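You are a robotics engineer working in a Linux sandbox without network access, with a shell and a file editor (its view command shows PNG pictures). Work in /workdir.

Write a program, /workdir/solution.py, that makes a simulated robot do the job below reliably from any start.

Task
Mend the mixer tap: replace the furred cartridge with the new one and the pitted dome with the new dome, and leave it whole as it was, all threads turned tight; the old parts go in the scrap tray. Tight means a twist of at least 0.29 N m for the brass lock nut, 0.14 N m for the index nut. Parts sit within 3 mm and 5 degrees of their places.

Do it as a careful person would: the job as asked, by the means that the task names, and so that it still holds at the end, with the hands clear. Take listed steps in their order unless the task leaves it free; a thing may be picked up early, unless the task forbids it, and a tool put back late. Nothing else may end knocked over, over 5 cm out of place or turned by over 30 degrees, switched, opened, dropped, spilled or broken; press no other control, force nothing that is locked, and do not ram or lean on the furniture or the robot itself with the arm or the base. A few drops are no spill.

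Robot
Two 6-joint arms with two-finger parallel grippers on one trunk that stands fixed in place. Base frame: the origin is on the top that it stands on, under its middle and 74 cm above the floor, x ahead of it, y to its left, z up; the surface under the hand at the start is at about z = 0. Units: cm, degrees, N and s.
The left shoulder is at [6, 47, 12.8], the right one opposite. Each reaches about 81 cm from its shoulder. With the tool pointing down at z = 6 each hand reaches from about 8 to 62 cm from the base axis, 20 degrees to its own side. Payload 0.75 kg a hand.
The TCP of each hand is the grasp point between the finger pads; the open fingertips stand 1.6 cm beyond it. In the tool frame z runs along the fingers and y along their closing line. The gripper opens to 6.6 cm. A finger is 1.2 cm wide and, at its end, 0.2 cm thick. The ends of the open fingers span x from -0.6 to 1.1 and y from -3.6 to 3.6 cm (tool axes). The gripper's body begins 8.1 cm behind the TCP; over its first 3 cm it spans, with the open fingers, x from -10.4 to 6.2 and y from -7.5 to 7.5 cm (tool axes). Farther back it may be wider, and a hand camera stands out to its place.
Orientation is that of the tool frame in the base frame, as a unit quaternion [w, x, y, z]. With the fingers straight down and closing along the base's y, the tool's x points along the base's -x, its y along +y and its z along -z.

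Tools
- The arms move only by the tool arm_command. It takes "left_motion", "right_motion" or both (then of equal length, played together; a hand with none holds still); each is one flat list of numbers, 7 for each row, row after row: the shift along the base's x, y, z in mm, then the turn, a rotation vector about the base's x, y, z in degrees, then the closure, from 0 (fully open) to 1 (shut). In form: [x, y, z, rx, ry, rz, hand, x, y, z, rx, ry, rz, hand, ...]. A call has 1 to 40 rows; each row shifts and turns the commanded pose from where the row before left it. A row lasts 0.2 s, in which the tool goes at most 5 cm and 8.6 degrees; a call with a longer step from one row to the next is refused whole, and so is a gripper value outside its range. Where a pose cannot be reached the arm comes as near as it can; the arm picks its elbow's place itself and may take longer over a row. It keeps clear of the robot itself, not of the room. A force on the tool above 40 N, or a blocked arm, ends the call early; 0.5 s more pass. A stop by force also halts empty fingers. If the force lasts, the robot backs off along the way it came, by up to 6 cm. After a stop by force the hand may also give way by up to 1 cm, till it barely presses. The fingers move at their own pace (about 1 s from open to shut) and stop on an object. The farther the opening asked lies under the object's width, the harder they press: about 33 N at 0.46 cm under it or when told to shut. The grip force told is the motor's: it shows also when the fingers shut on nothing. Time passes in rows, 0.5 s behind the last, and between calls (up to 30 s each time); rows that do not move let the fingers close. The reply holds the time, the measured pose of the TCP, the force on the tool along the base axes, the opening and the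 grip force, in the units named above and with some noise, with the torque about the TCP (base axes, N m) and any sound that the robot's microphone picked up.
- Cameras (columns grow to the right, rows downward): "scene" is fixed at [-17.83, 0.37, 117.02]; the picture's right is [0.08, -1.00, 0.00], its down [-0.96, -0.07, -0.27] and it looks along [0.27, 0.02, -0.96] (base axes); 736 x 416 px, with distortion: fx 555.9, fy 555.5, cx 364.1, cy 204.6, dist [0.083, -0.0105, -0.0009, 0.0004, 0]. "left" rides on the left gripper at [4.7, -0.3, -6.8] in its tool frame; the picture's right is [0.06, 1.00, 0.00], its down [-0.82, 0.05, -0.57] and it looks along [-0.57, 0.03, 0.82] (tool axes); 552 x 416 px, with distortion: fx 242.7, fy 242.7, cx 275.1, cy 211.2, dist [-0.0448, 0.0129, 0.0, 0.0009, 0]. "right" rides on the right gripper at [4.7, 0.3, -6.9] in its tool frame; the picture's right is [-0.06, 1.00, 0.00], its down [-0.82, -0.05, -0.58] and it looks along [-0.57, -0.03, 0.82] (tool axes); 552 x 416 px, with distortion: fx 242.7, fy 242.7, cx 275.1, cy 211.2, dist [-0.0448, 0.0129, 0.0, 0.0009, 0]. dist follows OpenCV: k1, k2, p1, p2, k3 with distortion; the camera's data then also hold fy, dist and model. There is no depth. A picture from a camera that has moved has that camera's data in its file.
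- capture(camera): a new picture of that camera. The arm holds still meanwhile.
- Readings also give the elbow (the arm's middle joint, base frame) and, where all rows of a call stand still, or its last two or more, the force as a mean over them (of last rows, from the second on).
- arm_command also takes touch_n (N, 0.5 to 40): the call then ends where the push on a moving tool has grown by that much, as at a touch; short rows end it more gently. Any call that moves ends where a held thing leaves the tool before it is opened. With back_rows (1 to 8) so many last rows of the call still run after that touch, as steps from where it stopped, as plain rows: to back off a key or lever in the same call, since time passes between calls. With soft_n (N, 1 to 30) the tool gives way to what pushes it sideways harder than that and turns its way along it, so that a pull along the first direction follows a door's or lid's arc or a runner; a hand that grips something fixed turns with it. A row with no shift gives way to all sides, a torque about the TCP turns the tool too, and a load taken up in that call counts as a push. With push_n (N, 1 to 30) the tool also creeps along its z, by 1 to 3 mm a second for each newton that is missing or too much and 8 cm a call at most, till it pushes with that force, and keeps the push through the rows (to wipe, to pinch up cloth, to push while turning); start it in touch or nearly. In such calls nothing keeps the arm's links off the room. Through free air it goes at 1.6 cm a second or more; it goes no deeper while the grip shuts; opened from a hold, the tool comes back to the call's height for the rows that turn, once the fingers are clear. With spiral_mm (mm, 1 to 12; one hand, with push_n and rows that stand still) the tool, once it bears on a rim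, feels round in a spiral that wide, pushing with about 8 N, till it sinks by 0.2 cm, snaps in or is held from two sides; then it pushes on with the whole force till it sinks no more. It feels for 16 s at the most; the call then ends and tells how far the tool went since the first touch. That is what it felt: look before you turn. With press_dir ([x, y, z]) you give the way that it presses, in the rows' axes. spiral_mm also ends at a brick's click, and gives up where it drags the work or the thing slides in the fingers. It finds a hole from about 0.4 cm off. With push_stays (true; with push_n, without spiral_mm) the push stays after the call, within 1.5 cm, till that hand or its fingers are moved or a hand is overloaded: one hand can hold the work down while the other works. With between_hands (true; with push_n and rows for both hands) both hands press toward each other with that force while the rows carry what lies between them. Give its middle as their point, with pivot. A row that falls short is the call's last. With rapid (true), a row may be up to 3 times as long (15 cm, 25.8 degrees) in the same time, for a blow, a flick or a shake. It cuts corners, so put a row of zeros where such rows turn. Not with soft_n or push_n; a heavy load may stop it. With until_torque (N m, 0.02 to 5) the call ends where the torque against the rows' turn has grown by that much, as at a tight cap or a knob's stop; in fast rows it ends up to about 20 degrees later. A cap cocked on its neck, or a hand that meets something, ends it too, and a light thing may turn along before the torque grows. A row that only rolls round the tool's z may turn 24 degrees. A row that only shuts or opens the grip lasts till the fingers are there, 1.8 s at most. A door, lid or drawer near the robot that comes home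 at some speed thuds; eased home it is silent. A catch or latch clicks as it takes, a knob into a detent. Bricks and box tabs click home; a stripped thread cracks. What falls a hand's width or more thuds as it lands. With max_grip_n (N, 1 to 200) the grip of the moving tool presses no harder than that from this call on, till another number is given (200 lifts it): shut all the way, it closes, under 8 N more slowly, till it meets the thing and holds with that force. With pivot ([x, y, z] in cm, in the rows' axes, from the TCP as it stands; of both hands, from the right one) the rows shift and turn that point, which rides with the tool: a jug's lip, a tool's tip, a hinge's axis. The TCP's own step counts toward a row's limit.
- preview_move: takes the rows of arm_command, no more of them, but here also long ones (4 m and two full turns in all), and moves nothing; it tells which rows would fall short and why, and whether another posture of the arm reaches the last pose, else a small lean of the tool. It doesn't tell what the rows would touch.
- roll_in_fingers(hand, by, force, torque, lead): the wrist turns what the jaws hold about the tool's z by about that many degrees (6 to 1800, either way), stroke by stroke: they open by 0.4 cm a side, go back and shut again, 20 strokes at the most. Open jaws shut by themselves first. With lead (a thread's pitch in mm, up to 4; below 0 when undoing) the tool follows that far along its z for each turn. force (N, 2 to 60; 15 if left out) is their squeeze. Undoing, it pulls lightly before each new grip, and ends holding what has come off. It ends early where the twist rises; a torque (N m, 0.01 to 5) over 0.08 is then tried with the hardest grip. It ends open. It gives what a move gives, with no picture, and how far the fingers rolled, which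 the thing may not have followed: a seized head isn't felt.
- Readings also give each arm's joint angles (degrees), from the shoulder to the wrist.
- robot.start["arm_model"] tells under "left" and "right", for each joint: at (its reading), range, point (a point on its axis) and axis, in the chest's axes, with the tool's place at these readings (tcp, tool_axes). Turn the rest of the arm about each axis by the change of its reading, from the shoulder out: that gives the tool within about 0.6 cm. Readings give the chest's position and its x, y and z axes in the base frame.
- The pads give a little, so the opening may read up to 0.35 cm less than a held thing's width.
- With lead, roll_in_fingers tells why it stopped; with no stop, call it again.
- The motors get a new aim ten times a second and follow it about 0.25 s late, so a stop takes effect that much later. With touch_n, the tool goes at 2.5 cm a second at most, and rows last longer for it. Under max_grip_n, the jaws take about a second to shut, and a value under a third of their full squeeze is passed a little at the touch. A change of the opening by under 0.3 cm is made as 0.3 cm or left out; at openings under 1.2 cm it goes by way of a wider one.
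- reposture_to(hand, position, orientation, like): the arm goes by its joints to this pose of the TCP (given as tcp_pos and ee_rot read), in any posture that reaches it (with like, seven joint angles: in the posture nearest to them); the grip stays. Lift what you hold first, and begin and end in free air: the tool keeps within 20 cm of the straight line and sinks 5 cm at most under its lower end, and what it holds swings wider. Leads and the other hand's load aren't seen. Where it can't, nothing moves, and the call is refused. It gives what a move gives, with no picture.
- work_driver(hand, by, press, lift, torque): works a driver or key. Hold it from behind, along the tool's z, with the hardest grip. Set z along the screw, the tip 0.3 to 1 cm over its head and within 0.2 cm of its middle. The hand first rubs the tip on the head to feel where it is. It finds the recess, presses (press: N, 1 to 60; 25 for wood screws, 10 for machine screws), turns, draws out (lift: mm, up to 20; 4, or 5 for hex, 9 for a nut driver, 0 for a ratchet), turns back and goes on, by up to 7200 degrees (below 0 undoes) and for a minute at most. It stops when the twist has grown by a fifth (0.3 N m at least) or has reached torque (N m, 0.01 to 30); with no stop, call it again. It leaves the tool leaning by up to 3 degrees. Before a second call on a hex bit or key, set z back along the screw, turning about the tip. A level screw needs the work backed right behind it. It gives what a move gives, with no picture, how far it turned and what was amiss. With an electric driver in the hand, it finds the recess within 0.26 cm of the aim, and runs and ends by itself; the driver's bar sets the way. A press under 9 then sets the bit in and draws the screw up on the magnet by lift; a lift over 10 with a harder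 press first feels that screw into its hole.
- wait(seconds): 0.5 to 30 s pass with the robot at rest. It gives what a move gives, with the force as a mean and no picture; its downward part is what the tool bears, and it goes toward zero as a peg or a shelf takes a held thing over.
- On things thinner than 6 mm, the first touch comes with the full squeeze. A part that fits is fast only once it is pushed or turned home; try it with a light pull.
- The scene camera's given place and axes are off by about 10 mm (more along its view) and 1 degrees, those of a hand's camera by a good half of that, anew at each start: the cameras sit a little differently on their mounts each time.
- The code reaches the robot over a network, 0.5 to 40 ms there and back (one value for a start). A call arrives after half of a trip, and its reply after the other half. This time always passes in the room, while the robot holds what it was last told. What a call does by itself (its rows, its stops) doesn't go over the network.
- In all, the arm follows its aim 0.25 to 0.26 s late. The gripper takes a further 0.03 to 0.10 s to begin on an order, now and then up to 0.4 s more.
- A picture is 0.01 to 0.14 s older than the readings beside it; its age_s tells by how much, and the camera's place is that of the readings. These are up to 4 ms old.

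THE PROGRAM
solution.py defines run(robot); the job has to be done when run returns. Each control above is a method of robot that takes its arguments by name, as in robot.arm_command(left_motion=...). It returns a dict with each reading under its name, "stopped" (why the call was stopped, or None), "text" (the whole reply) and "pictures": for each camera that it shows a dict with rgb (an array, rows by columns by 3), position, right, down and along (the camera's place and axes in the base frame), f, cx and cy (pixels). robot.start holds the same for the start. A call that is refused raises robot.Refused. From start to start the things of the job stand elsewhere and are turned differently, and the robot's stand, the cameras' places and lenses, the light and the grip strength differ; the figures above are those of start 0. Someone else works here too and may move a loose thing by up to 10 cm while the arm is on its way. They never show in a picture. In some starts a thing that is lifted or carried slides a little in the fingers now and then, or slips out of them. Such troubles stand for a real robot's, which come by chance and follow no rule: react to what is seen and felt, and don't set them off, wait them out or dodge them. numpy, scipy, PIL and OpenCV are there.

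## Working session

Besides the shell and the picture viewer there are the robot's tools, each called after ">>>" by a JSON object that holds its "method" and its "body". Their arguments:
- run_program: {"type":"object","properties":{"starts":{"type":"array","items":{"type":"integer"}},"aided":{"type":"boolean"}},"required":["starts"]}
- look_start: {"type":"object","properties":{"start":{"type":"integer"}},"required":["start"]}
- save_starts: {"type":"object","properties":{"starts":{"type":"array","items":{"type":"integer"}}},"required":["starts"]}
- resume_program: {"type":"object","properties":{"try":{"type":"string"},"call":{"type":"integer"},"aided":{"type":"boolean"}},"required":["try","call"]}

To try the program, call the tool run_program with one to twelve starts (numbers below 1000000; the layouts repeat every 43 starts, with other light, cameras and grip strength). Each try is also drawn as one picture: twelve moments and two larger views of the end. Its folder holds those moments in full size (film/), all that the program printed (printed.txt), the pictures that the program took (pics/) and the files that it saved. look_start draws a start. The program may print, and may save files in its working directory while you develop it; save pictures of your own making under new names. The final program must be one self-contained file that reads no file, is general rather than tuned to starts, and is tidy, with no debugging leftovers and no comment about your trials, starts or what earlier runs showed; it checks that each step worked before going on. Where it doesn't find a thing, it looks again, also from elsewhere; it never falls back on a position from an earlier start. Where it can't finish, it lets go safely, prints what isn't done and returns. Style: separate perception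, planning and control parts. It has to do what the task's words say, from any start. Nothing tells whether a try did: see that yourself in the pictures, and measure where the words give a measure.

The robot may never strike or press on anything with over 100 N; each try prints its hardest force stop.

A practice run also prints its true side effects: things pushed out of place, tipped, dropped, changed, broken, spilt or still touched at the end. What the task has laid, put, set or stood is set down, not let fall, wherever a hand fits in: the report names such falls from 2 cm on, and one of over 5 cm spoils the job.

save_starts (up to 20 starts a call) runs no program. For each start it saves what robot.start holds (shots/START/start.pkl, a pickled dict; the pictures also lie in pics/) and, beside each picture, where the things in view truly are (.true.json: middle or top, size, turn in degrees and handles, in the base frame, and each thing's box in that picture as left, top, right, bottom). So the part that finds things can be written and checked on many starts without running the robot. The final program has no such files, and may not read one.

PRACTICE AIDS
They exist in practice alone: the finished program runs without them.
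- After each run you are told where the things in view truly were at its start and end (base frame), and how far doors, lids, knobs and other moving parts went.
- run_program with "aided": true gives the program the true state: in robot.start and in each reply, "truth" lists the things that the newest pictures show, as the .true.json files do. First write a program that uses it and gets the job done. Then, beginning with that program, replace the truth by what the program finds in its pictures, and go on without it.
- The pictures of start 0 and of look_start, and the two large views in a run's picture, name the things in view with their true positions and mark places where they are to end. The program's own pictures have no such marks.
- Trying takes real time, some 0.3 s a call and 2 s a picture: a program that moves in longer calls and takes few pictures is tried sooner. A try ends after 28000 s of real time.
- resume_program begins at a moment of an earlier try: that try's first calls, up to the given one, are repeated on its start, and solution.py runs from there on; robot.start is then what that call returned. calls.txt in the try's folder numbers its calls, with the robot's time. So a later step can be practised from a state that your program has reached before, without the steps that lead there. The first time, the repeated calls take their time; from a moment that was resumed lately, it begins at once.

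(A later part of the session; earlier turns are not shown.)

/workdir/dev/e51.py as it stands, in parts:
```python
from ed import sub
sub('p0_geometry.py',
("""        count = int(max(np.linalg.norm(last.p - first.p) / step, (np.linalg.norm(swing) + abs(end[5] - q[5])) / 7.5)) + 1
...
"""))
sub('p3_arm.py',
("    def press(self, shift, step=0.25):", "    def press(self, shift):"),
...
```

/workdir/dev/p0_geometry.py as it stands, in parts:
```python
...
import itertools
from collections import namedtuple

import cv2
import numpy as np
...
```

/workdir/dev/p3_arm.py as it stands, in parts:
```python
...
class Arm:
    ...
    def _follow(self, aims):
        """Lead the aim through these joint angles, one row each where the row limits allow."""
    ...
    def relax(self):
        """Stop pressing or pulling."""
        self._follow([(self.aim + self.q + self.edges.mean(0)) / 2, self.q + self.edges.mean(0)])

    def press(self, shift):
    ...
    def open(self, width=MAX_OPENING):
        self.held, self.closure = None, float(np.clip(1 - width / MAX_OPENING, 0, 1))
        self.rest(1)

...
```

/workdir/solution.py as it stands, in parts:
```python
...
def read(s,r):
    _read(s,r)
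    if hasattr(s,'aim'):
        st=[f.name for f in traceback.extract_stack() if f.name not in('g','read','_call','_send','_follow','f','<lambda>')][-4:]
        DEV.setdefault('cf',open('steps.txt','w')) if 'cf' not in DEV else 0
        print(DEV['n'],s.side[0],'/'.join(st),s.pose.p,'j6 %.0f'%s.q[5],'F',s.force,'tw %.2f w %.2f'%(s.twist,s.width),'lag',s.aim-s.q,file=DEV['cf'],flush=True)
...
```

```bash
cd /workdir; grep -n -i -B25 -A25 "point the way" runs/055_start357/log.txt | cut -c1-200 | head -90; grep -n "lever" runs/055_start266/log.txt | cut -c1-200 | head -40
```

```text
213- 889   > sits new dome
214- 893    see_on_tap new dome -> [34.03 -3.69 12.72]/121 s0.46 TRUE [34.  -4.9 12.9] tilt 0 err [-0.03  0.   -0.18]
215- 893 > install lever
216- 893  > pick lever
217- 893   plan_pick right lever [ 11.07 -17.97   0.  ]/120 -> [ 11.07 -17.97   2.  ]/y-265/t0 room 3.9
218- 893   > stand_up lever
219- 893    > locate lever
220- 893     > seek_standing lever [ 11.07 -17.97   0.  ]/120
221- 898         find 78 lever [[ 11.08 -17.91   0.04]/121 s0.53, [ 16.58 -28.38  -0.01]/91 s0.22, [  7.45 -11.2   -0.02]/-65 s0.15]
222- 898   plan_pick right lever [ 11.08 -17.91   0.04]/121 -> [ 11.08 -17.91   2.04]/y-264/t0 room 3.9
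223- 898   plan_pick right lever [ 11.08 -17.91   0.04]/121 -> [ 11.08 -17.91   2.04]/y-264/t0 room 3.9
224- 898   > grip lever [ 11.08 -17.91   0.04]/121 [ 11.08 -17.91   2.04]/y-264/t0
225- 903       find 79 lever [[ 11.07 -17.99  -0.06]/121 s0.61, [ 11.07 -17.99  -0.06]/121 s0.61]
226- 903    measure lever [ 11.08 -17.91   0.04]/121 3.00 -> [ 11.07 -17.99  -0.06]/121 TRUE [ 10.67 -18.42   0.  ] tilt 0 err [ 0.33 -0.79 -0.06]
227- 911    slide [ 11.07 -17.99   1.94]/y-264/t0 4.00 -> 0.04 p [ 11.1  -17.99   1.98] F [-0.3  0.9  2. ]
228- 912    close 30.00 -> 4.31
229- 915   inspect -> True lever hold [0.04 0.01 1.9 ] pitch 0.2 s0.60 TRUE [ 10.77 -18.42   4.2 ] tilt 0 err [ 0.24 -0.72 -0.04]
230- 915  > mount lever
231- 915   plan_put [34.07 -3.79 17.3 ] 120.88 -> [34.07 -3.79 17.3 ]/121
232- 915   > lower_onto_tap .
233- 921    inspect -> True lever hold [0.05 0.01 2.02] pitch 1.7 s0.63 TRUE [34.16 -4.83 21.4 ] tilt 1 err [-0.08 -0.08  0.15]
234- 929    slide [34.08 -3.8  21.82]/y-259/t2 6.00 -> -0.05 p [34.05 -3.78 21.76] F [ 6.8 12.1  3. ]
235- 941    slide [34.08 -3.8  18.82]/y-259/t2 10.00 -> 0.54 p [34.06 -3.92 19.35] F [ 2.1 -0.5 13.9]
236- 943   > sits lever
237- 947    see_on_tap lever -> [34.07 -3.79 17.37]/117 s0.59 TRUE [34.06 -5.03 17.4 ] tilt 0 err [-0.06  0.03 -0.03]
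238: 947    !! TROUBLE in sits the lever doesn't point the way it did p [33.97 -3.98 22.47] w 6.0
239- 947  > free_hand
240- 951  > detach lever
241- 951   > grip_on_tap lever 120.88
242- 967    find_leaning [83, 84, 85] [34.06 -3.79 17.37]/117 s0.59 tilt 0 dir 89 mid [34.06 -3.79 18.57] [([32.6, -1.9, 19.1], 0)]
243- 967    see_on_tap lever -> [34.06 -3.79 17.37]/117 s0.59 TRUE [34.06 -5.03 17.4 ] tilt 0 err [-0.07  0.03 -0.03]
244- 974    slide [34.07 -3.79 19.3 ]/y-239/t0 4.00 -> -0.03 p [34.12 -3.8  19.27] F [ 6.9 10.8  4. ]
245- 975    close 30.00 -> 4.32
246- 981   slide [34.03 -3.85 20.8 ]/y-239/t0 30.00 -> -0.04 p [34.05 -3.84 20.84] F [-2.7 -4.5 -2.4]
247- 984   inspect -> True lever hold [ 0.01 -0.01  1.91] pitch 0.4 s0.63 TRUE [34.06 -5.13 21.2 ] tilt 0 err [0.   0.04 0.01]
248- 984  > mount lever
249- 984   plan_put [34.07 -3.79 17.3 ] 120.88 -> [34.07 -3.79 17.3 ]/121
250- 984   > lower_onto_tap .
251- 990    inspect -> True lever hold [ 0.02 -0.01  1.88] pitch 0.1 s0.62 TRUE [34.12 -4.89 21.9 ] tilt 0 err [-0.13 -0.08  0.02]
252- 998    slide [34.06 -3.78 21.68]/y-234/t0 6.00 -> 0.02 p [34.11 -3.75 21.7 ] F [ 8.9 12.   3.3]
253-1009    slide [34.06 -3.78 18.68]/y-234/t0 10.00 -> 0.62 p [34.07 -3.82 19.3 ] F [ 2.4  2.7 15.8]
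254-1011   > sits lever
255-1015    see_on_tap lever -> [34.08 -3.79 17.43]/121 s0.56 TRUE [33.97 -5.02 17.4 ] tilt 0 err [0.04 0.02 0.03]
256-1015   > push_home lever
257-1033    TEXT arm_command ['heard: snap']
258-1033    slide [34.07 -3.79 20.7 ]/y-234/t0 28.00 -> 0.61 p [34.08 -3.79 21.31] F [ 2.9  4.1 25.3]
259-1035   > sits lever
260-1039    see_on_tap lever -> [34.07 -3.84 17.27]/121 s0.54 TRUE [33.97 -5.02 17.3 ] tilt 0 err [ 0.03 -0.03 -0.03]
261-1039 > install index nut
262-1039  > pick index nut
263-1039   plan_pick right index nut [ 19.06 -11.85   0.  ]/-105 -> [ 19.06 -11.85   2.  ]/y75/t0 room 5.1
14:  66 TAP [23.91 -4.8   0.  ]/-0 true [24. -5.  0.] lever 119.7 tray [ 32.06 -35.07   0.  ]/107 [32.2, -35.4, 1.3] [('new cartridge', array([ 27.68, -16.37,  -0.08]), [27.8, -16.5, 5.0]), ('new dome
38: 194 > remove lever
39: 194  > detach lever
40: 194   > grip_on_tap lever 119.69
41: 201    see_on_tap lever -> [23.92 -4.84 17.29]/119 s0.65 TRUE [24.02 -4.99 17.3 ] tilt 0 err [-0.01 -0.05 -0.01]
46: 226   inspect -> True lever hold [-0.02  0.    1.86] pitch 0.2 s0.66 TRUE [24.02 -4.99 21.3 ] tilt 0 err [ 0.03 -0.05  0.06]
51: 235    inspect -> True lever hold [-0.05 -0.    1.95] pitch 0.5 s0.52 TRUE [ 45.74 -27.12   2.9 ] tilt 1 err [ 0.29 -0.18  0.35]
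53: 247       find 30 lever [[ 46.08 -26.89   0.28]/-12 s0.58, [ 46.12 -26.91   0.12]/-13 s0.58]
54: 247    measure lever [ 46.11 -26.94   0.  ]/-13 2.00 -> [ 46.08 -26.89   0.28]/-12 TRUE [ 45.91 -27.04   0.  ] tilt 0 err [ 0.26 -0.04  0.28]
195: 816 > install lever
196: 816  > pick lever
197: 816   plan_pick right lever [ 46.08 -26.89   0.  ]/-12 -> [ 46.08 -26.89   2.  ]/y13/t0 room 4.3
198: 816   > stand_up lever
199: 816    > locate lever
200: 816     > seek_standing lever [ 46.08 -26.89   0.  ]/-12
201: 821         find 65 lever [[ 46.16 -26.58   0.01]/-13 s0.54, [ 36.42 -29.42  -0.  ]/-72 s0.08, [ 50.41 -28.35   0.01]/166 s0.04]
202: 821   plan_pick right lever [ 46.16 -26.58   0.01]/-13 -> [ 46.16 -26.58   2.01]/y12/t0 room 4.1
203: 821   plan_pick right lever [ 46.16 -26.58   0.01]/-13 -> [ 46.16 -26.58   2.01]/y12/t0 room 4.1
204: 821   > grip lever [ 46.16 -26.58   0.01]/-13 [ 46.16 -26.58   2.01]/y12/t0
205: 826       find 66 lever [[ 46.06 -26.9    0.38]/-12 s0.55, [ 46.05 -26.91   0.41]/-12 s0.54]
206: 826    measure lever [ 46.16 -26.58   0.01]/-13 3.00 -> [ 46.06 -26.9    0.38]/-12 TRUE [ 45.91 -27.04   0.  ] tilt 0 err [ 0.24 -0.06  0.38]
207: 833       find 67 lever [[ 46.08 -26.9    0.38]/-12 s0.54, [ 46.08 -26.9    0.38]/-12 s0.54]
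208: 833    measure lever [ 46.06 -26.9    0.01]/-12 3.00 -> [ 46.08 -26.9    0.38]/-12 TRUE [ 45.91 -27.04   0.  ] tilt 0 err [ 0.25 -0.05  0.38]
211: 845   inspect -> True lever hold [-0.07 -0.01  1.83] pitch -0.6 s0.51 TRUE [ 45.83 -26.98   3.8 ] tilt 0 err [ 0.19 -0.17  0.41]
212: 845  > mount lever
215: 850    inspect -> True lever hold [-0.23 -0.03  1.85] pitch -0.5 s0.62 TRUE [23.78 -4.93 22.2 ] tilt 0 err [0.05 0.   0.05]
218: 879   > sits lever
219: 883    see_on_tap lever -> [23.89 -4.8  17.38]/122 s0.56 TRUE [23.98 -5.09 17.4 ] tilt 0 err [ 0.    0.1  -0.02]
220: 883   > push_home lever
223: 905   > sits lever
224: 909    see_on_tap lever -> [23.92 -4.81 17.26]/122 s0.56 TRUE [23.98 -5.09 17.3 ] tilt 0 err [ 0.04  0.09 -0.04]
```

```bash
cd /workdir; cp -r dev dev_bak56 2>/dev/null; cd dev; python3 - <<'E'
import re
p='p3_arm.py'; s=open(p).read()
old='''        """Stop pressing or pulling."""
        self._follow([(self.aim + self.q + self.edges.mean(0)) / 2, self.q + self.edges.mean(0)])
'''
new='''        """Stop pressing or pulling; a stop by the robot does that just as well."""
        with suppress(Stopped):
            self._follow([(self.aim + self.q + self.edges.mean(0)) / 2, self.q + self.edges.mean(0)])
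'''
assert old in s; open(p,'w').write(s.replace(old,new))
p='p0_geometry.py'; s=open(p).read()
s=s.replace("from collections import namedtuple\n","from collections import namedtuple\nfrom contextlib import suppress\n"); open(p,'w').write(s)
E
./mk.sh p0_geometry.py p1_see.py p2_plan.py p3_arm.py p4_hand.py p5_job.py; cd ..; wc -l solution.py; python3 -m pyflakes solution.py; grep -n -i "truth\|open(\"\|pickle\|imwrite\|start [0-9]" solution.py | head; awk 'length>120' solution.py | wc -l
```

```text
2372 solution.py
0
python3.13: No module named pyflakes
```

```bash
cd /workdir/dev; cat p2_plan.py
```

```text
# ======================================================================================
# Planning
# ======================================================================================

Grasp = namedtuple("Grasp", "pose room cost")

Thread = namedtuple("Thread", "pitch turns tight")
THREADS = {LOCK_NUT: Thread(0.15, 3.0, 0.29), INDEX_NUT: Thread(0.08, 4.5, 0.14)}

# How a part goes onto the tap: the height at which its foot would catch if it were off centre,
# the height below which it may be let go, and the push that it may take to get there.
Fitting = namedtuple("Fitting", "entry deep force")
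FITTINGS = {NEW_CARTRIDGE: Fitting(13.9, 13.65, 22.0), LOCK_NUT: Fitting(15.9, 13.85, 4.0),
            NEW_DOME: Fitting(16.3, 13.3, 5.0), LEVER: Fitting(20.6, 17.7, 10.0), INDEX_NUT: Fitting(20.6, 20.4, 2.0)}

# Turns and pitches of the hand at a fallen part: those from which it can tip the part up, and those that only move it.
TIPPING, MOVING = [(0, 50), (180, -40)], list(itertools.product((0, 180), (0, 20, -20, 35, -35)))
LEVER_LENGTH, ROCKING = 9.4, 42.0

# Where the fingertips press on a push fit: the height of a face above its foot, and their opening.
Push = namedtuple("Push", "face opening")
PUSHES = {NEW_CARTRIDGE: Push(5.2, 2.75), LEVER: Push(2.4, 1.8)}


def column(centre, radius, top, bottom=0.0):
    """Points on the wall of an upright cylinder."""
    ring = np.array([level(a) for a in np.arange(0, 360, min(60.0, 40.0 / radius))]) * radius
    return np.vstack([ring + at_height(centre, z) for z in np.arange(top, bottom, -1.0)])


def slab(pose, xs, ys, top):
    """Points that fill the upper part of a block."""
    sides = [np.linspace(low, high, int(high - low) + 2) for low, high in (xs, ys)]
    return pose.to_world(list(itertools.product(*sides, np.arange(top, max(0, top - 4), -1.5))))


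def middle_of(part, pose):
    return pose.to_world(UP * part.shape.height / 2)


def surface(shape, pose):
    bars = [np.linspace(first, last, 10) for first, last in shape.bars]
    walls = [column((0, 0), r, z, z - 0.1) for r, z, _ in shape.walls[::3]]
    return pose.to_world(np.vstack([ring[::3] for ring, _, _ in shape.rings] + walls + bars + [UP * shape.face]))


MAST = np.vstack([column(MAST_PLACE, 5.1, 4.2), column(MAST_PLACE, 4.4, 6.5, 4), column(MAST_PLACE, 3.3, 10.5, 6),
                  *[column(MAST_PLACE - [0.36 * (z - 8), 0, 0], 2.3, z, z - 1) for z in range(11, 50)]])


class Bench:
    """What is known of the work place: the tap, the parts, and where the top is bare."""

    LOW, EASEL_HEIGHT, EASEL_SLOPE = 3.0, 29.0, 2.75
    MOST_PROUD = 3.5

    def __init__(self):
        self.tap, self.tray, self.lever_heading = None, None, None
        self.mounted = [OLD_CARTRIDGE, LOCK_NUT, OLD_DOME, LEVER, INDEX_NUT]
        self.proud = 0.0  # how far the topmost part stands above its seat
        self.loose, self.fallen = {}, set()  # a fallen part may lie any way up
        xs, ys = np.meshgrid(np.arange(-14.0, 80), np.arange(-72.0, 48), indexing="ij")
        self.cells = np.stack([xs, ys, np.zeros_like(xs)], -1)
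        self.seen, self.bare, self.white, self.easel = (np.zeros(self.cells.shape[:2], bool) for _ in range(4))

    def note(self, view):
        near = np.linalg.norm(self.cells - view.camera.p, axis=2) < 3.2 * view.camera.p[2]
        self.seen |= near & (view.sees(self.cells) > 0.9)
        self.bare |= near & (view.shows("wood", self.cells) > 0.6)
        self.white |= near & (view.shows("white", self.cells) > 0.5)

    def seat(self, part, axis=None):
        return standing(at_height(self.tap.p if axis is None else axis, part.seat), self.lever_heading)

    def put_on(self, part, foot):
        self.mounted.append(part)
        self.proud = float(np.clip(foot - part.seat, 0.0, self.MOST_PROUD))

    def take_off(self, part):
        self.mounted.remove(part)
        self.proud = 0.0

    def lose(self, part, point):
        self.loose[part] = standing(self.ground(point))
        self.fallen.add(part)

    @property
    def top(self):
        tops = [part.seat + part.shape.height + (1.0 if part is LEVER else 0.0) for part in self.mounted]
        return max([TAP_BODY.height] + tops) + self.proud

    def fixtures(self):
        spout = self.tap @ standing((0, 0, 0), SPOUT_HEADING)
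        board = slab(self.tap, *np.outer(BOARD_HALF, [-1, 1]), BOARD_HEIGHT)
        hoses = slab(self.tap, (4.5, 12), (-4.5, 4.5), 1.5)
        return np.vstack([board, hoses, slab(spout, (0, 12.3), (-1.7, 1.7), 11.0), surface(TAP_BODY, self.tap), MAST])

    def things(self, without=None):
        points = [self.fixtures()]
        points += [surface(part.shape, self.seat(part)) for part in self.mounted if part is not without]
        points += [surface(part.shape, pose) for part, pose in self.loose.items() if part is not without]
        if LEVER in self.mounted:  # the hand rises straight up, so it must not get under the bar
            points += [surface(LEVER.shape, self.seat(LEVER).shifted(-UP * z)) for z in (3, 6, 9)]
        if self.tray is not None:
            side = np.linspace(-TRAY_HALF, TRAY_HALF, 18)
            points += [(self.tray @ standing((0, 0, 0), yaw)).to_world([(TRAY_HALF, y, TRAY_RIM) for y in side])
                       for yaw in (0, 90, 180, 270)]
        return np.vstack(points)

    def covered(self):
        """The cells that are covered by anything but the known things."""
        known = cKDTree(self.things()[:, :2]).query(self.cells[..., :2])[0] < 2.2
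        return self.seen & ~self.bare & ~known & ~self.in_tray(self.cells)

    def find_easel(self):
        """Outline the leaflet's easel, a large white thing. It is hollow, with the top showing under it,
        so the outline is made convex and takes in the white specks near it. The back wall is marked with it."""
        ahead = self.cells[..., 0]
        white = self.covered() & self.white & (ahead > 5)
        self.easel = opened(closed(white, 5), 7)
        for patch in patches(self.easel & (ahead < 62)):
            self.easel |= convex(patch | (white & (ahead < 62) & grown(patch, 21)))

    def clutter(self):
        """Points on the easel, whose near face slopes back, and on whatever else covers the top."""
        tops = np.minimum(self.LOW + self.EASEL_SLOPE * np.cumsum(self.easel, axis=0), self.EASEL_HEIGHT)
        rim = self.easel & grown(~self.easel, 3)
        return np.vstack([self.cells[opened(self.covered(), 2)] + UP * self.LOW,
                          *[self.cells[rim & (tops > z)] + UP * z for z in np.arange(self.LOW, self.EASEL_HEIGHT, 2.0)],
                          (self.cells + UP * tops[..., None])[:, ::2][self.easel[:, ::2]]])

    def obstacles(self, without=None):
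        return np.vstack([self.things(without), self.clutter()]) if self.tap else np.zeros((0, 3))

    def hazards(self, spot):
        """The obstacles for a hand that comes low over an unknown thing: any clutter near it may be tall."""
        clutter = self.clutter()
        near = clutter[np.linalg.norm((clutter - spot)[:, :2], axis=1) < 15]
        return np.vstack([self.obstacles(), *[near + UP * z for z in range(3, 16, 3)]])

    def in_tray(self, points, margin=0.0):
        if self.tray is None:
            return np.zeros(np.shape(points)[:-1], bool)
        return np.abs(self.tray.to_local(points)[..., :2]).max(-1) < TRAY_HALF - margin

    def ground(self, point):
        """The point of the top, or of the tray's floor, below this one."""
        return at_height(point, TRAY_FLOOR if self.in_tray(point) else 0.0)

    def room_for(self, part, points):
        """How far these points lie, seen from above, from anything but this part."""
        return cKDTree(self.obstacles(part)[:, :2]).query(points[..., :2])[0]

    def vacant(self, part, middle):
        """The cells of the top and of the tray around `middle` on which nothing but this part is known to be."""
        cells = self.cells[(self.bare | self.in_tray(self.cells)) & ~self.easel]
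        return cells[(self.room_for(part, cells) > 1.2) & (np.linalg.norm(cells - middle, axis=1) < 20)]

    def parking_spots(self, part, shoulder, avoid):
        """Roomy bare spots within easy reach, as the poses that the part is to have there; the best first."""
        points = np.vstack([self.obstacles(part), self.cells[~self.bare], *avoid])
        heights = np.minimum(points[:, 2], 12.0)
        trees = [(cKDTree(points[heights >= z][:, :2]), 0.3 * z) for z in (0, 4, 10)]
        spots = self.cells[self.bare]
        reach = np.linalg.norm((spots - shoulder)[:, :2], axis=1)
        inboard = (spots[:, 0] > shoulder[0]) & (np.abs(spots[:, 1]) < abs(shoulder[1]) + 10)
        spots = spots[(reach > 25) & (reach < 45) & inboard & ~self.in_tray(spots)]
        options = []
        for turned in (40, -40, 80, -80) if len(part.shape.bars) else (0,):
            yaws = np.arctan2(*(spots - shoulder).T[1::-1]) + np.radians(turned)
            ends = spots + np.c_[np.cos(yaws), np.sin(yaws), 0 * yaws] * (6.0 if len(part.shape.bars) else 0.0)
            room = np.min([tree.query(some[:, :2])[0] - extra for tree, extra in trees for some in (spots, ends)], 0)
            merit = np.minimum(room, 9.0) - 0.06 * np.linalg.norm(spots - self.tap.p, axis=1) - 0.005 * abs(turned)
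            options += [(merit[k], room[k], spots[k], np.degrees(yaws[k])) for k in np.argsort(merit)[-1:]]
        options.sort(key=lambda option: -option[0])
        return [standing(spot, yaw) for _, room, spot, yaw in options if room > part.shape.radius + 1.5]

    def tray_spot(self, part):
        """The corner of the tray that is farthest from what lies in it."""
        inset = TRAY_HALF - part.shape.radius - 1.3
        corners = self.tray.to_world([(x, y, TRAY_FLOOR) for x in (inset, -inset) for y in (inset, -inset)])
        others = [pose.p for other, pose in self.loose.items() if other is not part and self.in_tray(pose.p)]
        return max(corners, key=lambda corner: np.linalg.norm(corner - (others or [self.tap.p]), axis=1).min())


def clearance(model, q, opening, obstacles):
    """The least distance from the hand and the arm at these joint readings to the obstacles and the top."""
    tool, joints, _ = model.chain.links(q + model.offsets)
    half = opening / 2
    boxes = np.array([[-0.6, 1.1, half, half + 0.6, 0.6, 1.6], [-1.1, 1.4, half, half + 1.3, -1.0, 0.6],
                      [-1.9, 2.0, half, half + 2.3, -3.2, -1.0], [-2.9, 2.9, half, half + 2.7, -7.8, -3.2],
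                      [-2.5, 2.5, 0, 7.6, -11.0, -7.7], [3.0, 6.3, 0, 1.4, -10.5, -7.0],
                      [-11.5, -3.0, 0, 2.7, -14.5, -9.3], [-3.6, 3.6, 0, 3.6, -24.0, -8.5]])
    local = tool.to_local(obstacles)
    local = local[np.abs(local + [0, 0, 10]).max(1) < 18]
    local[:, 1] = np.abs(local[:, 1])
    outside = np.maximum(boxes[:, None, 0::2] - local, local - boxes[:, None, 1::2])
    room = (np.linalg.norm(np.maximum(outside, 0), axis=2) + np.minimum(outside.max(2), 0)).min(initial=10.0)
    body = [corner for x0, x1, _, y, z0, z1 in boxes[4:] for corner in itertools.product((x0, x1), (-y, y), (z0, z1))]
    room = min(room, tool.to_world(body)[:, 2].min())
    high = obstacles[obstacles[:, 2] > 8]
    for first, last in ((joints[1], joints[2]), (joints[2], joints[4])):
        share = np.clip((high - first) @ (last - first) / np.sum((last - first) ** 2), 0, 1)
        room = min(room, np.linalg.norm(high - first - share[:, None] * (last - first), axis=1).min(initial=14.0) - 4.0)
    return room


def room_on_way_up(model, pose, opening, obstacles):
    """The least clearance at this pose and on the way from it up to the height of crossings."""
    q, above = model.joints_for(pose), model.reaching(Pose(at_height(pose.p, max(pose.p[2], 24.0)), pose.R))
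    path = above and model.line(q, above, 2.5)
    return min(clearance(model, joints, opening, obstacles) for joints in [q, *path]) if path else -np.inf


def choose_grasp(model, obstacles, poses, opening, rise):
    """The roomiest, plainest of these poses of the hand from which it can rise by so much; or None."""
    def fuss(pose):
        slant = np.degrees(np.arccos(min(-pose.R[2, 2], 1.0)))
        return 0.025 * slant + 0.002 * abs(wrap(yaw_of(pose) - heading(pose.p - model.chain.shoulder)))

    best = None
    for pose in sorted(poses, key=fuss):
        if best and best.cost < fuss(pose) - 2.5:
            break
        q = model.joints_for(pose)
        if q is None or abs(q[5]) > 165 or model.joints_for(pose.shifted(UP * rise)) is None:
            continue
        room = clearance(model, q, opening, obstacles)
        cost = fuss(pose) - min(room, 2.5) + 2 * max(0.0, 1.2 - room)
        if best is None or cost < best.cost:
            best = Grasp(pose, room, cost)
    return best


def low_grasp(model, obstacles, part, contact, attitudes):
    """A free pose of the hand, with one of these yaws and pitches, whose fingertips close on `contact`; or None."""
    tips = Pose(np.array([-0.25, 0, -1]), np.eye(3))
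    poses = [hand_pose(at_height(contact, max(contact[2], 1.25)), yaw, pitch) @ tips for yaw, pitch in attitudes]
    grasp = choose_grasp(model, obstacles, poses, part.opening, 5.0)
    return grasp.pose if grasp and room_on_way_up(model, grasp.pose, part.opening, obstacles) > 0.2 else None


def fallen_grasp(model, obstacles, part, place, attitudes):
    """A grasp on the wall of a part that lies on its side or upside down, in one of these attitudes; or None.

    Fingers that slant toward the part's foot can tip it up by a quarter turn."""
    if part is LEVER:
        askew = () if on_side(place) else (0, 35, -35) if attitudes is MOVING else (0,)
        yaws = [heading(place.R[:, 0]) + angle for angle in askew]
    else:
        yaws = [heading(-place.R[:, 2])] if on_side(place) else range(0, 360, 15)
    return low_grasp(model, obstacles, part, place.to_world(UP * (part.grip - 1.0)),
                     [(yaw + turned, pitch) for yaw in yaws for turned, pitch in attitudes])


def end_grasp(model, obstacles, part, place):
    """A grasp on the two ends of a short part that lies on its side, above its middle; or None."""
    if not on_side(place) or part.shape.height > part.width:
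        return None
    return low_grasp(model, obstacles, part, middle_of(part, place) + UP * 0.7,
                     [(heading(place.R[:, 2]) + 90 + turned, pitch) for turned, pitch in MOVING if abs(pitch) < 30])


def tipping_grasps(model, obstacles, part, place):
    """The poses of the hand that it takes to tip the part up where it lies: for the lever two, else one; or None."""
    if part is not LEVER:
        grasps = [fallen_grasp(model, obstacles, part, place, TIPPING)]
    elif cKDTree(obstacles[obstacles[:, 2] > 4, :2]).query(surface(part.shape, place)[:, :2])[0].min() > 5:
        grasps = [fallen_grasp(model, obstacles, part, place, [attitude]) for attitude in TIPPING]
    else:
        return None
    return grasps if all(grasps) else None


def lever_swing(place, last):
    """Poses of the hand, ending near `last`, that swing the lever's hub down to `place` about the tip of its bar."""
    along = level(heading(place.R[:, 0]))
    hub = at_height(place.to_world(UP * (LEVER.grip - 1.0)), 1.4)
    poses = []
    for slope in np.arange(66.0, 10.0, -2.5):
        flatter = turn(np.cross(along, UP) * max(slope - 30.0, 0.0) * 0.45)
        angle = np.radians(slope)
        moved = at_height(hub, 0) + LEVER_LENGTH * (along * (1 - np.cos(angle)) + UP * np.sin(angle))
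        poses.append(Pose(moved + flatter @ (last.p - hub), flatter @ last.R))
    return poses


def upright_pitch(hold):
    """The pitch of the hand at which a part that it holds this way stands upright."""
    return float(np.degrees(np.arctan2(-hold.R[0, 2], -hold.R[2, 2])))


def resting_poses(part, hold, spot, yaws):
    """Poses of a held part on `spot`, as nearly upright as the hand can bring it.

    Held by its ends, it is put on the edge of its foot, so that it rocks upright when the fingers draw back."""
    if by_ends(hold):
        lean = turn([-np.sign(hold.R[2, 1]) * ROCKING, 0, 0])
        foot = spot + UP * part.shape.radius * np.sin(np.radians(ROCKING))
        return [Pose(foot, turn(UP * yaw) @ lean) for yaw in yaws]
    tip = min((0, 90, -90, 180), key=lambda angle: max(abs(wrap(upright_pitch(hold) + angle - 7)), 55))
    return [resting(part.shape, spot, turn(UP * (yaw + tip)) @ turn(-hold.R[1] * tip)) for yaw in yaws]


def leaning_grasp(model, part, place):
    """A grasp of a leaning part whose fingers close square to its axis, along a line as level as can be."""
    contact = place.to_world(UP * (part.grip - 1.0))
    angles = range(55, 126, 5) if part is LEVER else range(0, 180, 5)
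    across = min((place.R @ level(angle) for angle in angles), key=lambda line: abs(line[2]))
    for share, closing in itertools.product((1.0, 0.5, 0.0), (across, -across)):
        down = -share * place.R[:, 2] - (1 - share) * UP
        down = unit(down - closing * (down @ closing))
        grasp = Pose(contact - down, np.c_[np.cross(closing, down), closing, down])
        if all(model.joints_for(grasp.shifted(UP * rise)) is not None for rise in (0.0, 3.0)):
            return grasp
    raise Trouble(f"the fingers can't get at the {part.name}")


def viewpoint(model, obstacles, target, yaw, slant, height, sides):
    """A free pose, this high or higher, whose camera sees `target` over the fingers, off centre by one of `sides`."""
    sides = sorted(sides, key=lambda side: np.linalg.norm(target + level(yaw + 90) * side - model.chain.shoulder))
    pitches = sorted(range(0, 46, 5), key=lambda pitch: abs(pitch - slant))
    for extra, pitch, side in itertools.product((0, 5, 10, 15), pitches, sides):
        pose = hand_pose(at_height(target, height + extra), yaw, pitch)
        camera = (pose @ model.mount()).p
        ahead = (camera[2] - target[2]) * np.tan(np.radians(pitch + 13)) - (pose.p - camera) @ level(yaw)
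        pose = pose.shifted(level(yaw + 90) * side - level(yaw) * ahead)
        q = model.joints_for(pose)
        cramped = np.linalg.norm((pose.p - model.chain.shoulder)[:2]) < 14
        if q is None or q[2] < Chain.BENT_ELBOW or abs(q[0]) > 105 or cramped:
            continue
        if room_on_way_up(model, pose, MAX_OPENING, obstacles) > 2:
            return pose
    return None


def survey_poses(model):
    """High poses whose pictures cover the top around the arm: first the far part, then the near one."""
    shoulder = at_height(model.chain.shoulder, 0)
    inward = -np.sign(shoulder[1])
    stations = [(30, 30, 35), (30, 60, 35), (30, 90, 35), (30, 95, 0), (30, 60, 0), (18, 70, 0), (18, 25, 0),
                (30, 25, 0), (30, -10, 0)]
    return [hand_pose(shoulder + level(inward * swing) * reach + UP * 35, inward * swing, pitch)
            for reach, swing, pitch in stations]


def rest_pose(model):
    return hand_pose(at_height(model.chain.shoulder, 36) + level(0) * 24, 0)


def crossing(model, q, goal, height, opening, obstacles):
    """The two poses above the start and the goal between which the hand crosses, as low as is safe; or None."""
    start, best = model.tool(q), (-np.inf, None)
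    for extra in (0, 4, 8, 12):
        z = max(height + extra, min(start.p[2], 36.0), goal.p[2])
        vias = [model.reaching(Pose(at_height(pose.p, z), pose.R), Chain.BENT_ELBOW) for pose in (start, goal)]
        path = model.line(model.joints_for(vias[0]), vias[1], 2.5) if all(vias) else None
        to_mast = [clearance(model, joints, opening, MAST) for joints in path or ()]
        if path and min(to_mast) >= min(to_mast[0], 1.5):
            room = min(clearance(model, joints, opening, obstacles) for joints in path) if len(obstacles) else 10.0
            if room > best[0] + 0.3:
                best = (room, vias)
            if room > 1.2:
                break
    return best[1]


def route(model, q, goal, *conditions):
    """The poses to pass on the way to `goal`: straight across, or else by way of the rest pose; or None."""
    vias = crossing(model, q, goal, *conditions)
    if vias:
        return vias
    first = crossing(model, q, rest_pose(model), *conditions)
    second = first and crossing(model, model.joints_for(first[1]), goal, *conditions)
    return second and first + second
```

>>> {"method": "run_program", "body": {"starts": [400,401,402,403,404,405,406,407,408,409,410,411]}}

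```text
start 400: the program ran to its end; ended at 1659 s after 1341 calls; force stops 2, the hardest at 40 N; side effects: none; picture: runs/056_start400/film.png
truly, at the start (base frame, cm): new cartridge middle [32.0, 10.9, 5.0], turned 52.0 degrees; new dome middle [18.8, -0.1, 2.2], turned -117.0 degrees; tap lever middle [32.3, -2.0, 19.0], turned -150.0 degrees; index nut middle [34.0, -5.0, 20.5], turned -150.0 degrees; pitted dome middle [34.0, -5.0, 15.1], turned -150.0 degrees; mixer scrap top [40.9, -22.5, 0.4], turned -82.0 degrees; tap leaflet middle [52.3, 33.4, 13.3], turned -110.0 degrees; scrap tray middle [40.9, -22.5, 1.3], turned -82.0 degrees; large float middle [15.0, -29.0, 1.3], turned -79.0 degrees
truly, at the end (base frame, cm): new cartridge middle [34.0, -4.9, 15.6], turned 96.0 degrees; new dome middle [34.1, -5.0, 15.1], turned 138.0 degrees; brass lock nut middle [34.0, -5.0, 14.7], turned -158.0 degrees; tap lever middle [32.3, -2.0, 19.0], turned -150.0 degrees; index nut middle [34.0, -5.0, 20.5], turned -83.0 degrees; furred cartridge middle [37.6, -19.7, 5.4], turned 164.0 degrees; pitted dome middle [43.2, -24.2, 2.6], turned -152.0 degrees; mixer scrap top [40.9, -22.5, 0.4], turned -82.0 degrees; tap leaflet middle [52.3, 33.4, 13.3], turned -110.0 degrees; large float middle [15.0, -29.0, 1.3], turned -79.0 degrees; small float middle [7.0, -65.0, 1.1], turned -7.0 degrees
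The hand doesn't come to its place; trying again.
The arm was stopped on its way; trying again.
The lock nut is tightened to about 0.47 N m.
The index nut is tightened to about 0.27 N m.
The tap is mended.

start 401: the program ran to its end; ended at 1346 s after 1162 calls; force stops 0; side effects: none; picture: runs/056_start401/film.png
truly, at the start (base frame, cm): new cartridge middle [14.6, -12.4, 5.0], turned -102.0 degrees; new dome middle [12.6, 8.3, 2.2], turned -101.0 degrees; tap lever middle [22.3, 3.0, 19.0], turned -150.0 degrees; index nut middle [24.0, 0.0, 20.5], turned -150.0 degrees; pitted dome middle [24.0, 0.0, 15.1], turned -150.0 degrees; mixer scrap top [30.5, -32.7, 0.4], turned -111.0 degrees; scrap tray middle [30.5, -32.7, 1.3], turned -111.0 degrees; tap leaflet middle [48.5, 27.0, 13.3], turned -89.0 degrees; large float middle [5.0, -24.0, 1.3], turned -79.0 degrees
truly, at the end (base frame, cm): new dome middle [24.0, -0.1, 15.1], turned -55.0 degrees; tap lever middle [22.3, 3.0, 19.0], turned -151.0 degrees; index nut middle [24.0, 0.0, 20.5], turned -67.0 degrees; furred cartridge middle [28.5, -28.9, 5.4], turned 165.0 degrees; pitted dome middle [31.6, -35.7, 2.6], turned 166.0 degrees; mixer scrap top [30.5, -32.7, 0.4], turned -111.0 degrees; tap leaflet middle [48.5, 27.0, 13.3], turned -89.0 degrees; scrap tray middle [30.5, -32.7, 1.3], turned -111.0 degrees; easing oil cap middle [66.0, -58.0, 15.2], turned -103.0 degrees
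The lock nut is tightened to about 0.59 N m.
The index nut is tightened to about 0.24 N m.
The tap is mended.

start 402: the program ran to its end; ended at 1286 s after 1149 calls; force stops 0; side effects: none; picture: runs/056_start402/film.png
truly, at the start (base frame, cm): new cartridge middle [45.6, -14.6, 5.0], turned 138.0 degrees; new dome middle [54.7, -16.0, 2.2], turned -122.0 degrees; tap lever middle [27.3, -2.0, 19.0], turned -150.0 degrees; index nut middle [29.0, -5.0, 20.5], turned -150.0 degrees; pitted dome middle [29.0, -5.0, 15.1], turned -150.0 degrees; mixer scrap top [27.2, -37.7, 0.4], turned -83.0 degrees; scrap tray middle [27.2, -37.7, 1.3], turned -83.0 degrees; large float middle [10.0, -29.0, 1.3], turned -79.0 degrees
truly, at the end (base frame, cm): new dome middle [29.1, -5.0, 15.1], turned -92.0 degrees; tap lever middle [27.3, -2.0, 19.0], turned -150.0 degrees; index nut middle [29.0, -5.0, 20.5], turned -107.0 degrees; furred cartridge middle [30.0, -34.2, 5.4], turned -166.0 degrees; pitted dome middle [25.1, -40.1, 2.6], turned -166.0 degrees; mixer scrap top [27.2, -37.7, 0.4], turned -83.0 degrees; scrap tray middle [27.2, -37.7, 1.3], turned -83.0 degrees; large float middle [10.0, -29.0, 1.3], turned -79.0 degrees
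The lock nut is tightened to about 0.49 N m.
The new dome is not where it was; trying again.
The index nut is tightened to about 0.34 N m.
The tap is mended.

start 403: the program ran to its end; ended at 1208 s after 1115 calls; force stops 0; side effects: none; picture: runs/056_start403/film.png
truly, at the start (base frame, cm): new cartridge middle [27.7, -23.3, 5.0], turned -171.0 degrees; new dome middle [28.1, -14.5, 2.2], turned 27.0 degrees; tap lever middle [17.3, -2.0, 19.0], turned -150.0 degrees; index nut middle [19.0, -5.0, 20.5], turned -150.0 degrees; pitted dome middle [19.0, -5.0, 15.1], turned -150.0 degrees; mixer scrap top [23.7, -36.3, 0.4], turned -78.0 degrees; scrap tray middle [23.7, -36.3, 1.3], turned -78.0 degrees; tap leaflet middle [39.9, 13.6, 13.3], turned -76.0 degrees; tap grease lid middle [59.0, -50.0, 4.2], turned -86.0 degrees
truly, at the end (base frame, cm): new dome middle [19.0, -5.0, 15.1], turned 161.0 degrees; tap lever middle [17.3, -2.0, 19.0], turned -151.0 degrees; index nut middle [19.0, -5.0, 20.5], turned -61.0 degrees; furred cartridge middle [26.0, -32.4, 5.4], turned -165.0 degrees; pitted dome middle [22.0, -38.9, 2.6], turned 105.0 degrees; mixer scrap top [23.7, -36.3, 0.4], turned -78.0 degrees; scrap tray middle [23.7, -36.3, 1.3], turned -78.0 degrees; easing oil cap middle [61.0, -63.0, 15.2], turned -103.0 degrees; tap grease lid middle [59.0, -50.0, 4.2], turned -86.0 degrees; tap leaflet middle [39.9, 13.6, 13.3], turned -76.0 degrees; tap grease tub middle [59.0, -50.0, 2.4], turned -86.0 degrees
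The lock nut is tightened to about 0.47 N m.
The index nut is tightened to about 0.33 N m.
The tap is mended.

start 404: the program ran to its end; ended at 1335 s after 1178 calls; force stops 0; side effects: none; picture: runs/056_start404/film.png
truly, at the start (base frame, cm): new cartridge middle [9.0, -14.7, 5.0], turned 160.0 degrees; new dome middle [39.2, 4.0, 2.2], turned -30.0 degrees; tap lever middle [22.3, 3.0, 19.0], turned -150.0 degrees; index nut middle [24.0, 0.0, 20.5], turned -150.0 degrees; pitted dome middle [24.0, 0.0, 15.1], turned -150.0 degrees; mixer scrap top [22.6, -31.4, 0.4], turned -107.0 degrees; scrap tray middle [22.6, -31.4, 1.3], turned -107.0 degrees; tap leaflet middle [54.7, 31.4, 13.3], turned -92.0 degrees; large float middle [5.0, -24.0, 1.3], turned -79.0 degrees
truly, at the end (base frame, cm): new dome middle [24.0, 0.0, 15.1], turned 0.0 degrees; tap lever middle [22.4, 3.0, 19.0], turned -152.0 degrees; index nut middle [24.0, 0.0, 20.5], turned 172.0 degrees; furred cartridge middle [20.5, -27.3, 5.4], turned -149.0 degrees; pitted dome middle [23.9, -34.1, 2.6], turned 166.0 degrees; mixer scrap top [22.6, -31.4, 0.4], turned -107.0 degrees; tap leaflet middle [54.7, 31.4, 13.3], turned -92.0 degrees; scrap tray middle [22.6, -31.4, 1.3], turned -107.0 degrees; easing oil cap middle [66.0, -58.0, 15.2], turned -103.0 degrees
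The lock nut is tightened to about 0.52 N m.
The index nut is tightened to about 0.38 N m.
The tap is mended.

start 405: the program ran to its end; ended at 1156 s after 1061 calls; force stops 0; side effects: none; picture: runs/056_start405/film.png
truly, at the start (base frame, cm): new cartridge middle [9.7, -7.3, 5.0], turned 177.0 degrees; new dome middle [18.0, -16.5, 2.2], turned 10.0 degrees; tap lever middle [22.3, -2.0, 19.0], turned -150.0 degrees; index nut middle [24.0, -5.0, 20.5], turned -150.0 degrees; pitted dome middle [24.0, -5.0, 15.1], turned -150.0 degrees; mixer scrap top [33.9, -30.9, 0.4], turned -67.0 degrees; scrap tray middle [33.9, -30.9, 1.3], turned -67.0 degrees; tap leaflet middle [54.0, 27.4, 13.3], turned -106.0 degrees; large float middle [5.0, -29.0, 1.3], turned -79.0 degrees
truly, at the end (base frame, cm): new dome middle [24.0, -5.0, 15.1], turned -155.0 degrees; tap lever middle [22.3, -2.0, 19.0], turned -150.0 degrees; index nut middle [24.0, -5.0, 20.5], turned -70.0 degrees; furred cartridge middle [35.6, -26.7, 5.4], turned -149.0 degrees; pitted dome middle [32.9, -33.7, 2.6], turned 123.0 degrees; mixer scrap top [33.9, -30.9, 0.4], turned -67.0 degrees; scrap tray middle [33.9, -30.9, 1.3], turned -67.0 degrees; tap leaflet middle [54.0, 27.4, 13.3], turned -106.0 degrees; easing oil cap middle [66.0, -63.0, 15.2], turned -103.0 degrees
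The lock nut is tightened to about 0.58 N m.
The index nut is tightened to about 0.34 N m.
The tap is mended.

start 406: the program ran to its end; ended at 1289 s after 1101 calls; force stops 0; side effects: none; picture: runs/056_start406/film.png
truly, at the start (base frame, cm): new cartridge middle [9.6, -11.4, 5.0], turned 46.0 degrees; new dome middle [14.4, -0.7, 2.2], turned 162.0 degrees; tap lever middle [22.3, 3.0, 19.0], turned -150.0 degrees; index nut middle [24.0, 0.0, 20.5], turned -150.0 degrees; pitted dome middle [24.0, 0.0, 15.1], turned -150.0 degrees; mixer scrap top [20.6, -29.3, 0.4], turned 29.0 degrees; tap leaflet middle [42.1, 39.7, 13.3], turned -76.0 degrees; scrap tray middle [20.6, -29.3, 1.3], turned 29.0 degrees; large float middle [5.0, -24.0, 1.3], turned -79.0 degrees
truly, at the end (base frame, cm): new dome middle [24.1, -0.1, 15.1], turned -153.0 degrees; tap lever middle [22.3, 2.9, 19.0], turned -150.0 degrees; index nut middle [24.0, 0.0, 20.5], turned -109.0 degrees; furred cartridge middle [21.9, -25.1, 5.4], turned -148.0 degrees; pitted dome middle [19.8, -32.4, 2.6], turned -151.0 degrees; mixer scrap top [20.6, -29.3, 0.4], turned 29.0 degrees; tap leaflet middle [42.1, 39.7, 13.3], turned -76.0 degrees; scrap tray middle [20.6, -29.3, 1.3], turned 29.0 degrees; easing oil cap middle [66.0, -58.0, 15.2], turned -103.0 degrees
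The lock nut is tightened to about 0.53 N m.
The index nut is tightened to about 0.30 N m.
The tap is mended.

start 407: the program ran to its end; ended at 1261 s after 1130 calls; force stops 0; side effects: none; picture: runs/056_start407/film.png
truly, at the start (base frame, cm): new cartridge middle [20.1, -18.5, 5.0], turned 63.0 degrees; new dome middle [18.0, 5.0, 2.2], turned 131.0 degrees; tap lever middle [27.3, -2.0, 19.0], turned -150.0 degrees; index nut middle [29.0, -5.0, 20.5], turned -150.0 degrees; pitted dome middle [29.0, -5.0, 15.1], turned -150.0 degrees; mixer scrap top [37.1, -32.2, 0.4], turned -85.0 degrees; scrap tray middle [37.1, -32.2, 1.3], turned -85.0 degrees; large float middle [10.0, -29.0, 1.3], turned -79.0 degrees
truly, at the end (base frame, cm): new dome middle [29.0, -5.1, 15.1], turned 176.0 degrees; tap lever middle [27.3, -2.0, 19.0], turned -150.0 degrees; index nut middle [29.0, -5.0, 20.5], turned -100.0 degrees; furred cartridge middle [33.4, -29.4, 5.4], turned 162.0 degrees; pitted dome middle [39.3, -34.1, 2.6], turned 102.0 degrees; mixer scrap top [37.2, -32.2, 0.4], turned -85.0 degrees; scrap tray middle [37.2, -32.2, 1.3], turned -85.0 degrees; large float middle [10.0, -29.0, 1.3], turned -79.0 degrees
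The lock nut is tightened to about 0.64 N m.
The index nut is tightened to about 0.24 N m.
The tap is mended.

start 408: the program ran to its end; ended at 1194 s after 1139 calls; force stops 0; side effects: none; picture: runs/056_start408/film.png
truly, at the start (base frame, cm): new cartridge middle [12.1, -9.5, 5.0], turned 47.0 degrees; new dome middle [40.0, -20.4, 2.2], turned 126.0 degrees; tap lever middle [22.3, -2.0, 19.0], turned -150.0 degrees; index nut middle [24.0, -5.0, 20.5], turned -150.0 degrees; pitted dome middle [24.0, -5.0, 15.1], turned -150.0 degrees; mixer scrap top [25.2, -36.2, 0.4], turned -107.0 degrees; scrap tray middle [25.2, -36.2, 1.3], turned -107.0 degrees; tap leaflet middle [52.3, 24.0, 13.3], turned -84.0 degrees; large float middle [5.0, -29.0, 1.3], turned -79.0 degrees
truly, at the end (base frame, cm): new dome middle [24.0, -5.1, 15.1], turned 140.0 degrees; tap lever middle [22.3, -2.1, 19.0], turned -149.0 degrees; index nut middle [24.0, -5.0, 20.5], turned -101.0 degrees; furred cartridge middle [23.2, -32.3, 5.4], turned -135.0 degrees; pitted dome middle [26.7, -38.8, 2.6], turned 165.0 degrees; mixer scrap top [25.2, -36.2, 0.4], turned -107.0 degrees; scrap tray middle [25.2, -36.2, 1.3], turned -107.0 degrees; tap leaflet middle [52.3, 24.0, 13.3], turned -84.0 degrees; easing oil cap middle [66.0, -63.0, 15.2], turned -103.0 degrees
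The lock nut is tightened to about 0.57 N m.
The index nut is tightened to about 0.23 N m.
The tap is mended.

start 409: the program ran to its end; ended at 1392 s after 1190 calls; force stops 0; side effects: none; picture: runs/056_start409/film.png
truly, at the start (base frame, cm): new cartridge middle [32.4, -8.4, 5.0], turned -62.0 degrees; new dome middle [13.4, -5.6, 2.2], turned -158.0 degrees; tap lever middle [22.3, 3.0, 19.0], turned -150.0 degrees; index nut middle [24.0, 0.0, 20.5], turned -150.0 degrees; pitted dome middle [24.0, 0.0, 15.1], turned -150.0 degrees; mixer scrap top [18.9, -21.9, 0.4], turned -103.0 degrees; scrap tray middle [18.9, -21.9, 1.3], turned -103.0 degrees; tap leaflet middle [46.0, 27.5, 13.3], turned -83.0 degrees; large float middle [5.0, -24.0, 1.3], turned -79.0 degrees
truly, at the end (base frame, cm): new dome middle [24.0, -0.1, 15.1], turned -69.0 degrees; tap lever middle [22.3, 3.0, 19.0], turned -151.0 degrees; index nut middle [24.0, 0.0, 20.5], turned -119.0 degrees; furred cartridge middle [16.6, -18.3, 5.4], turned -134.0 degrees; pitted dome middle [20.4, -24.5, 2.6], turned 165.0 degrees; mixer scrap top [18.9, -21.9, 0.4], turned -103.0 degrees; tap leaflet middle [46.0, 27.5, 13.3], turned -83.0 degrees; easing oil cap middle [66.0, -58.0, 15.2], turned -103.0 degrees; scrap tray middle [18.9, -21.9, 1.3], turned -103.0 degrees
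The part left the fingers; trying again.
The lock nut is tightened to about 0.49 N m.
The index nut is tightened to about 0.23 N m.
The tap is mended.

start 410: the program ran to its end; ended at 1391 s after 1214 calls; force stops 0; side effects: none; picture: runs/056_start410/film.png
truly, at the start (base frame, cm): new cartridge middle [29.8, -6.6, 5.0], turned -49.0 degrees; new dome middle [13.4, 13.9, 2.2], turned 172.0 degrees; tap lever middle [17.3, 3.0, 19.0], turned -150.0 degrees; index nut middle [19.0, 0.0, 20.5], turned -150.0 degrees; pitted dome middle [19.0, 0.0, 15.1], turned -150.0 degrees; mixer scrap top [26.6, -19.9, 0.4], turned -115.0 degrees; tap leaflet middle [43.9, 36.0, 13.3], turned -109.0 degrees; scrap tray middle [26.6, -19.9, 1.3], turned -115.0 degrees
truly, at the end (base frame, cm): new cartridge middle [19.0, 0.0, 15.6], turned -79.0 degrees; new dome middle [19.0, 0.0, 15.1], turned -173.0 degrees; brass lock nut middle [19.0, 0.0, 14.7], turned -177.0 degrees; tap lever middle [17.2, 2.9, 19.0], turned -149.0 degrees; index nut middle [19.0, 0.0, 20.5], turned -68.0 degrees; furred cartridge middle [24.9, -15.4, 5.4], turned -167.0 degrees; pitted dome middle [27.4, -22.4, 2.6], turned 149.0 degrees; mixer scrap top [26.6, -19.9, 0.4], turned -115.0 degrees; tap leaflet middle [43.9, 36.0, 13.3], turned -109.0 degrees; easing oil cap middle [61.0, -58.0, 15.2], turned -103.0 degrees; tap grease lid middle [59.0, -45.0, 4.2], turned -86.0 degrees; easing oil can middle [61.0, -58.0, 8.0], turned -103.0 degrees; tap grease tub middle [59.0, -45.0, 2.4], turned -86.0 degrees
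The lock nut is tightened to about 0.62 N m.
The index nut is tightened to about 0.24 N m.
The tap is mended.

start 411: the program ran to its end; ended at 664 s after 498 calls; force stops 0; side effects: none; picture: runs/056_start411/film.png
truly, at the start (base frame, cm): new cartridge middle [18.1, -18.4, 5.0], turned 56.0 degrees; new dome middle [27.1, -14.1, 2.2], turned -56.0 degrees; tap lever middle [17.3, -2.0, 19.0], turned -150.0 degrees; index nut middle [19.0, -5.0, 20.5], turned -150.0 degrees; pitted dome middle [19.0, -5.0, 15.1], turned -150.0 degrees; mixer scrap top [31.9, -27.1, 0.4], turned -91.0 degrees; scrap tray middle [31.9, -27.1, 1.3], turned -91.0 degrees; large float middle [0.0, -29.0, 1.3], turned -79.0 degrees; tap leaflet middle [49.7, 15.4, 13.3], turned -107.0 degrees
truly, at the end (base frame, cm): new cartridge middle [16.3, -19.1, 5.0], turned 72.0 degrees; new dome middle [27.1, -14.1, 2.2], turned -56.0 degrees; brass lock nut middle [21.5, -16.3, 1.7], turned -172.0 degrees; tap lever middle [48.6, -25.9, 1.7], turned 154.0 degrees; index nut middle [7.1, -18.7, 0.8], turned -50.0 degrees; furred cartridge middle [19.0, -5.0, 15.6], turned -150.0 degrees; pitted dome middle [33.9, -29.3, 2.6], turned -174.0 degrees; mixer scrap top [31.9, -27.1, 0.4], turned -91.0 degrees; scrap tray middle [31.9, -27.1, 1.3], turned -91.0 degrees; easing oil cap middle [61.0, -63.0, 15.2], turned -103.0 degrees; tap grease lid middle [59.0, -50.0, 4.2], turned -86.0 degrees; tap leaflet middle [49.7, 15.4, 13.3], turned -107.0 degrees; tap grease tub middle [59.0, -50.0, 2.4], turned -86.0 degrees
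The part left the fingers; trying again.
The fingers can't get at the lock nut; trying again.
The fingers can't get at the lock nut; trying again.
The fingers can't get at the lock nut; trying again.
Stopped: the fingers can't get at the lock nut. Not done: taking off the lock nut, scrapping the furred cartridge, fitting the new cartridge, tightening the lock nut, fitting the new dome, fitting the lever, tightening the index nut, checking the scrap tray.
```

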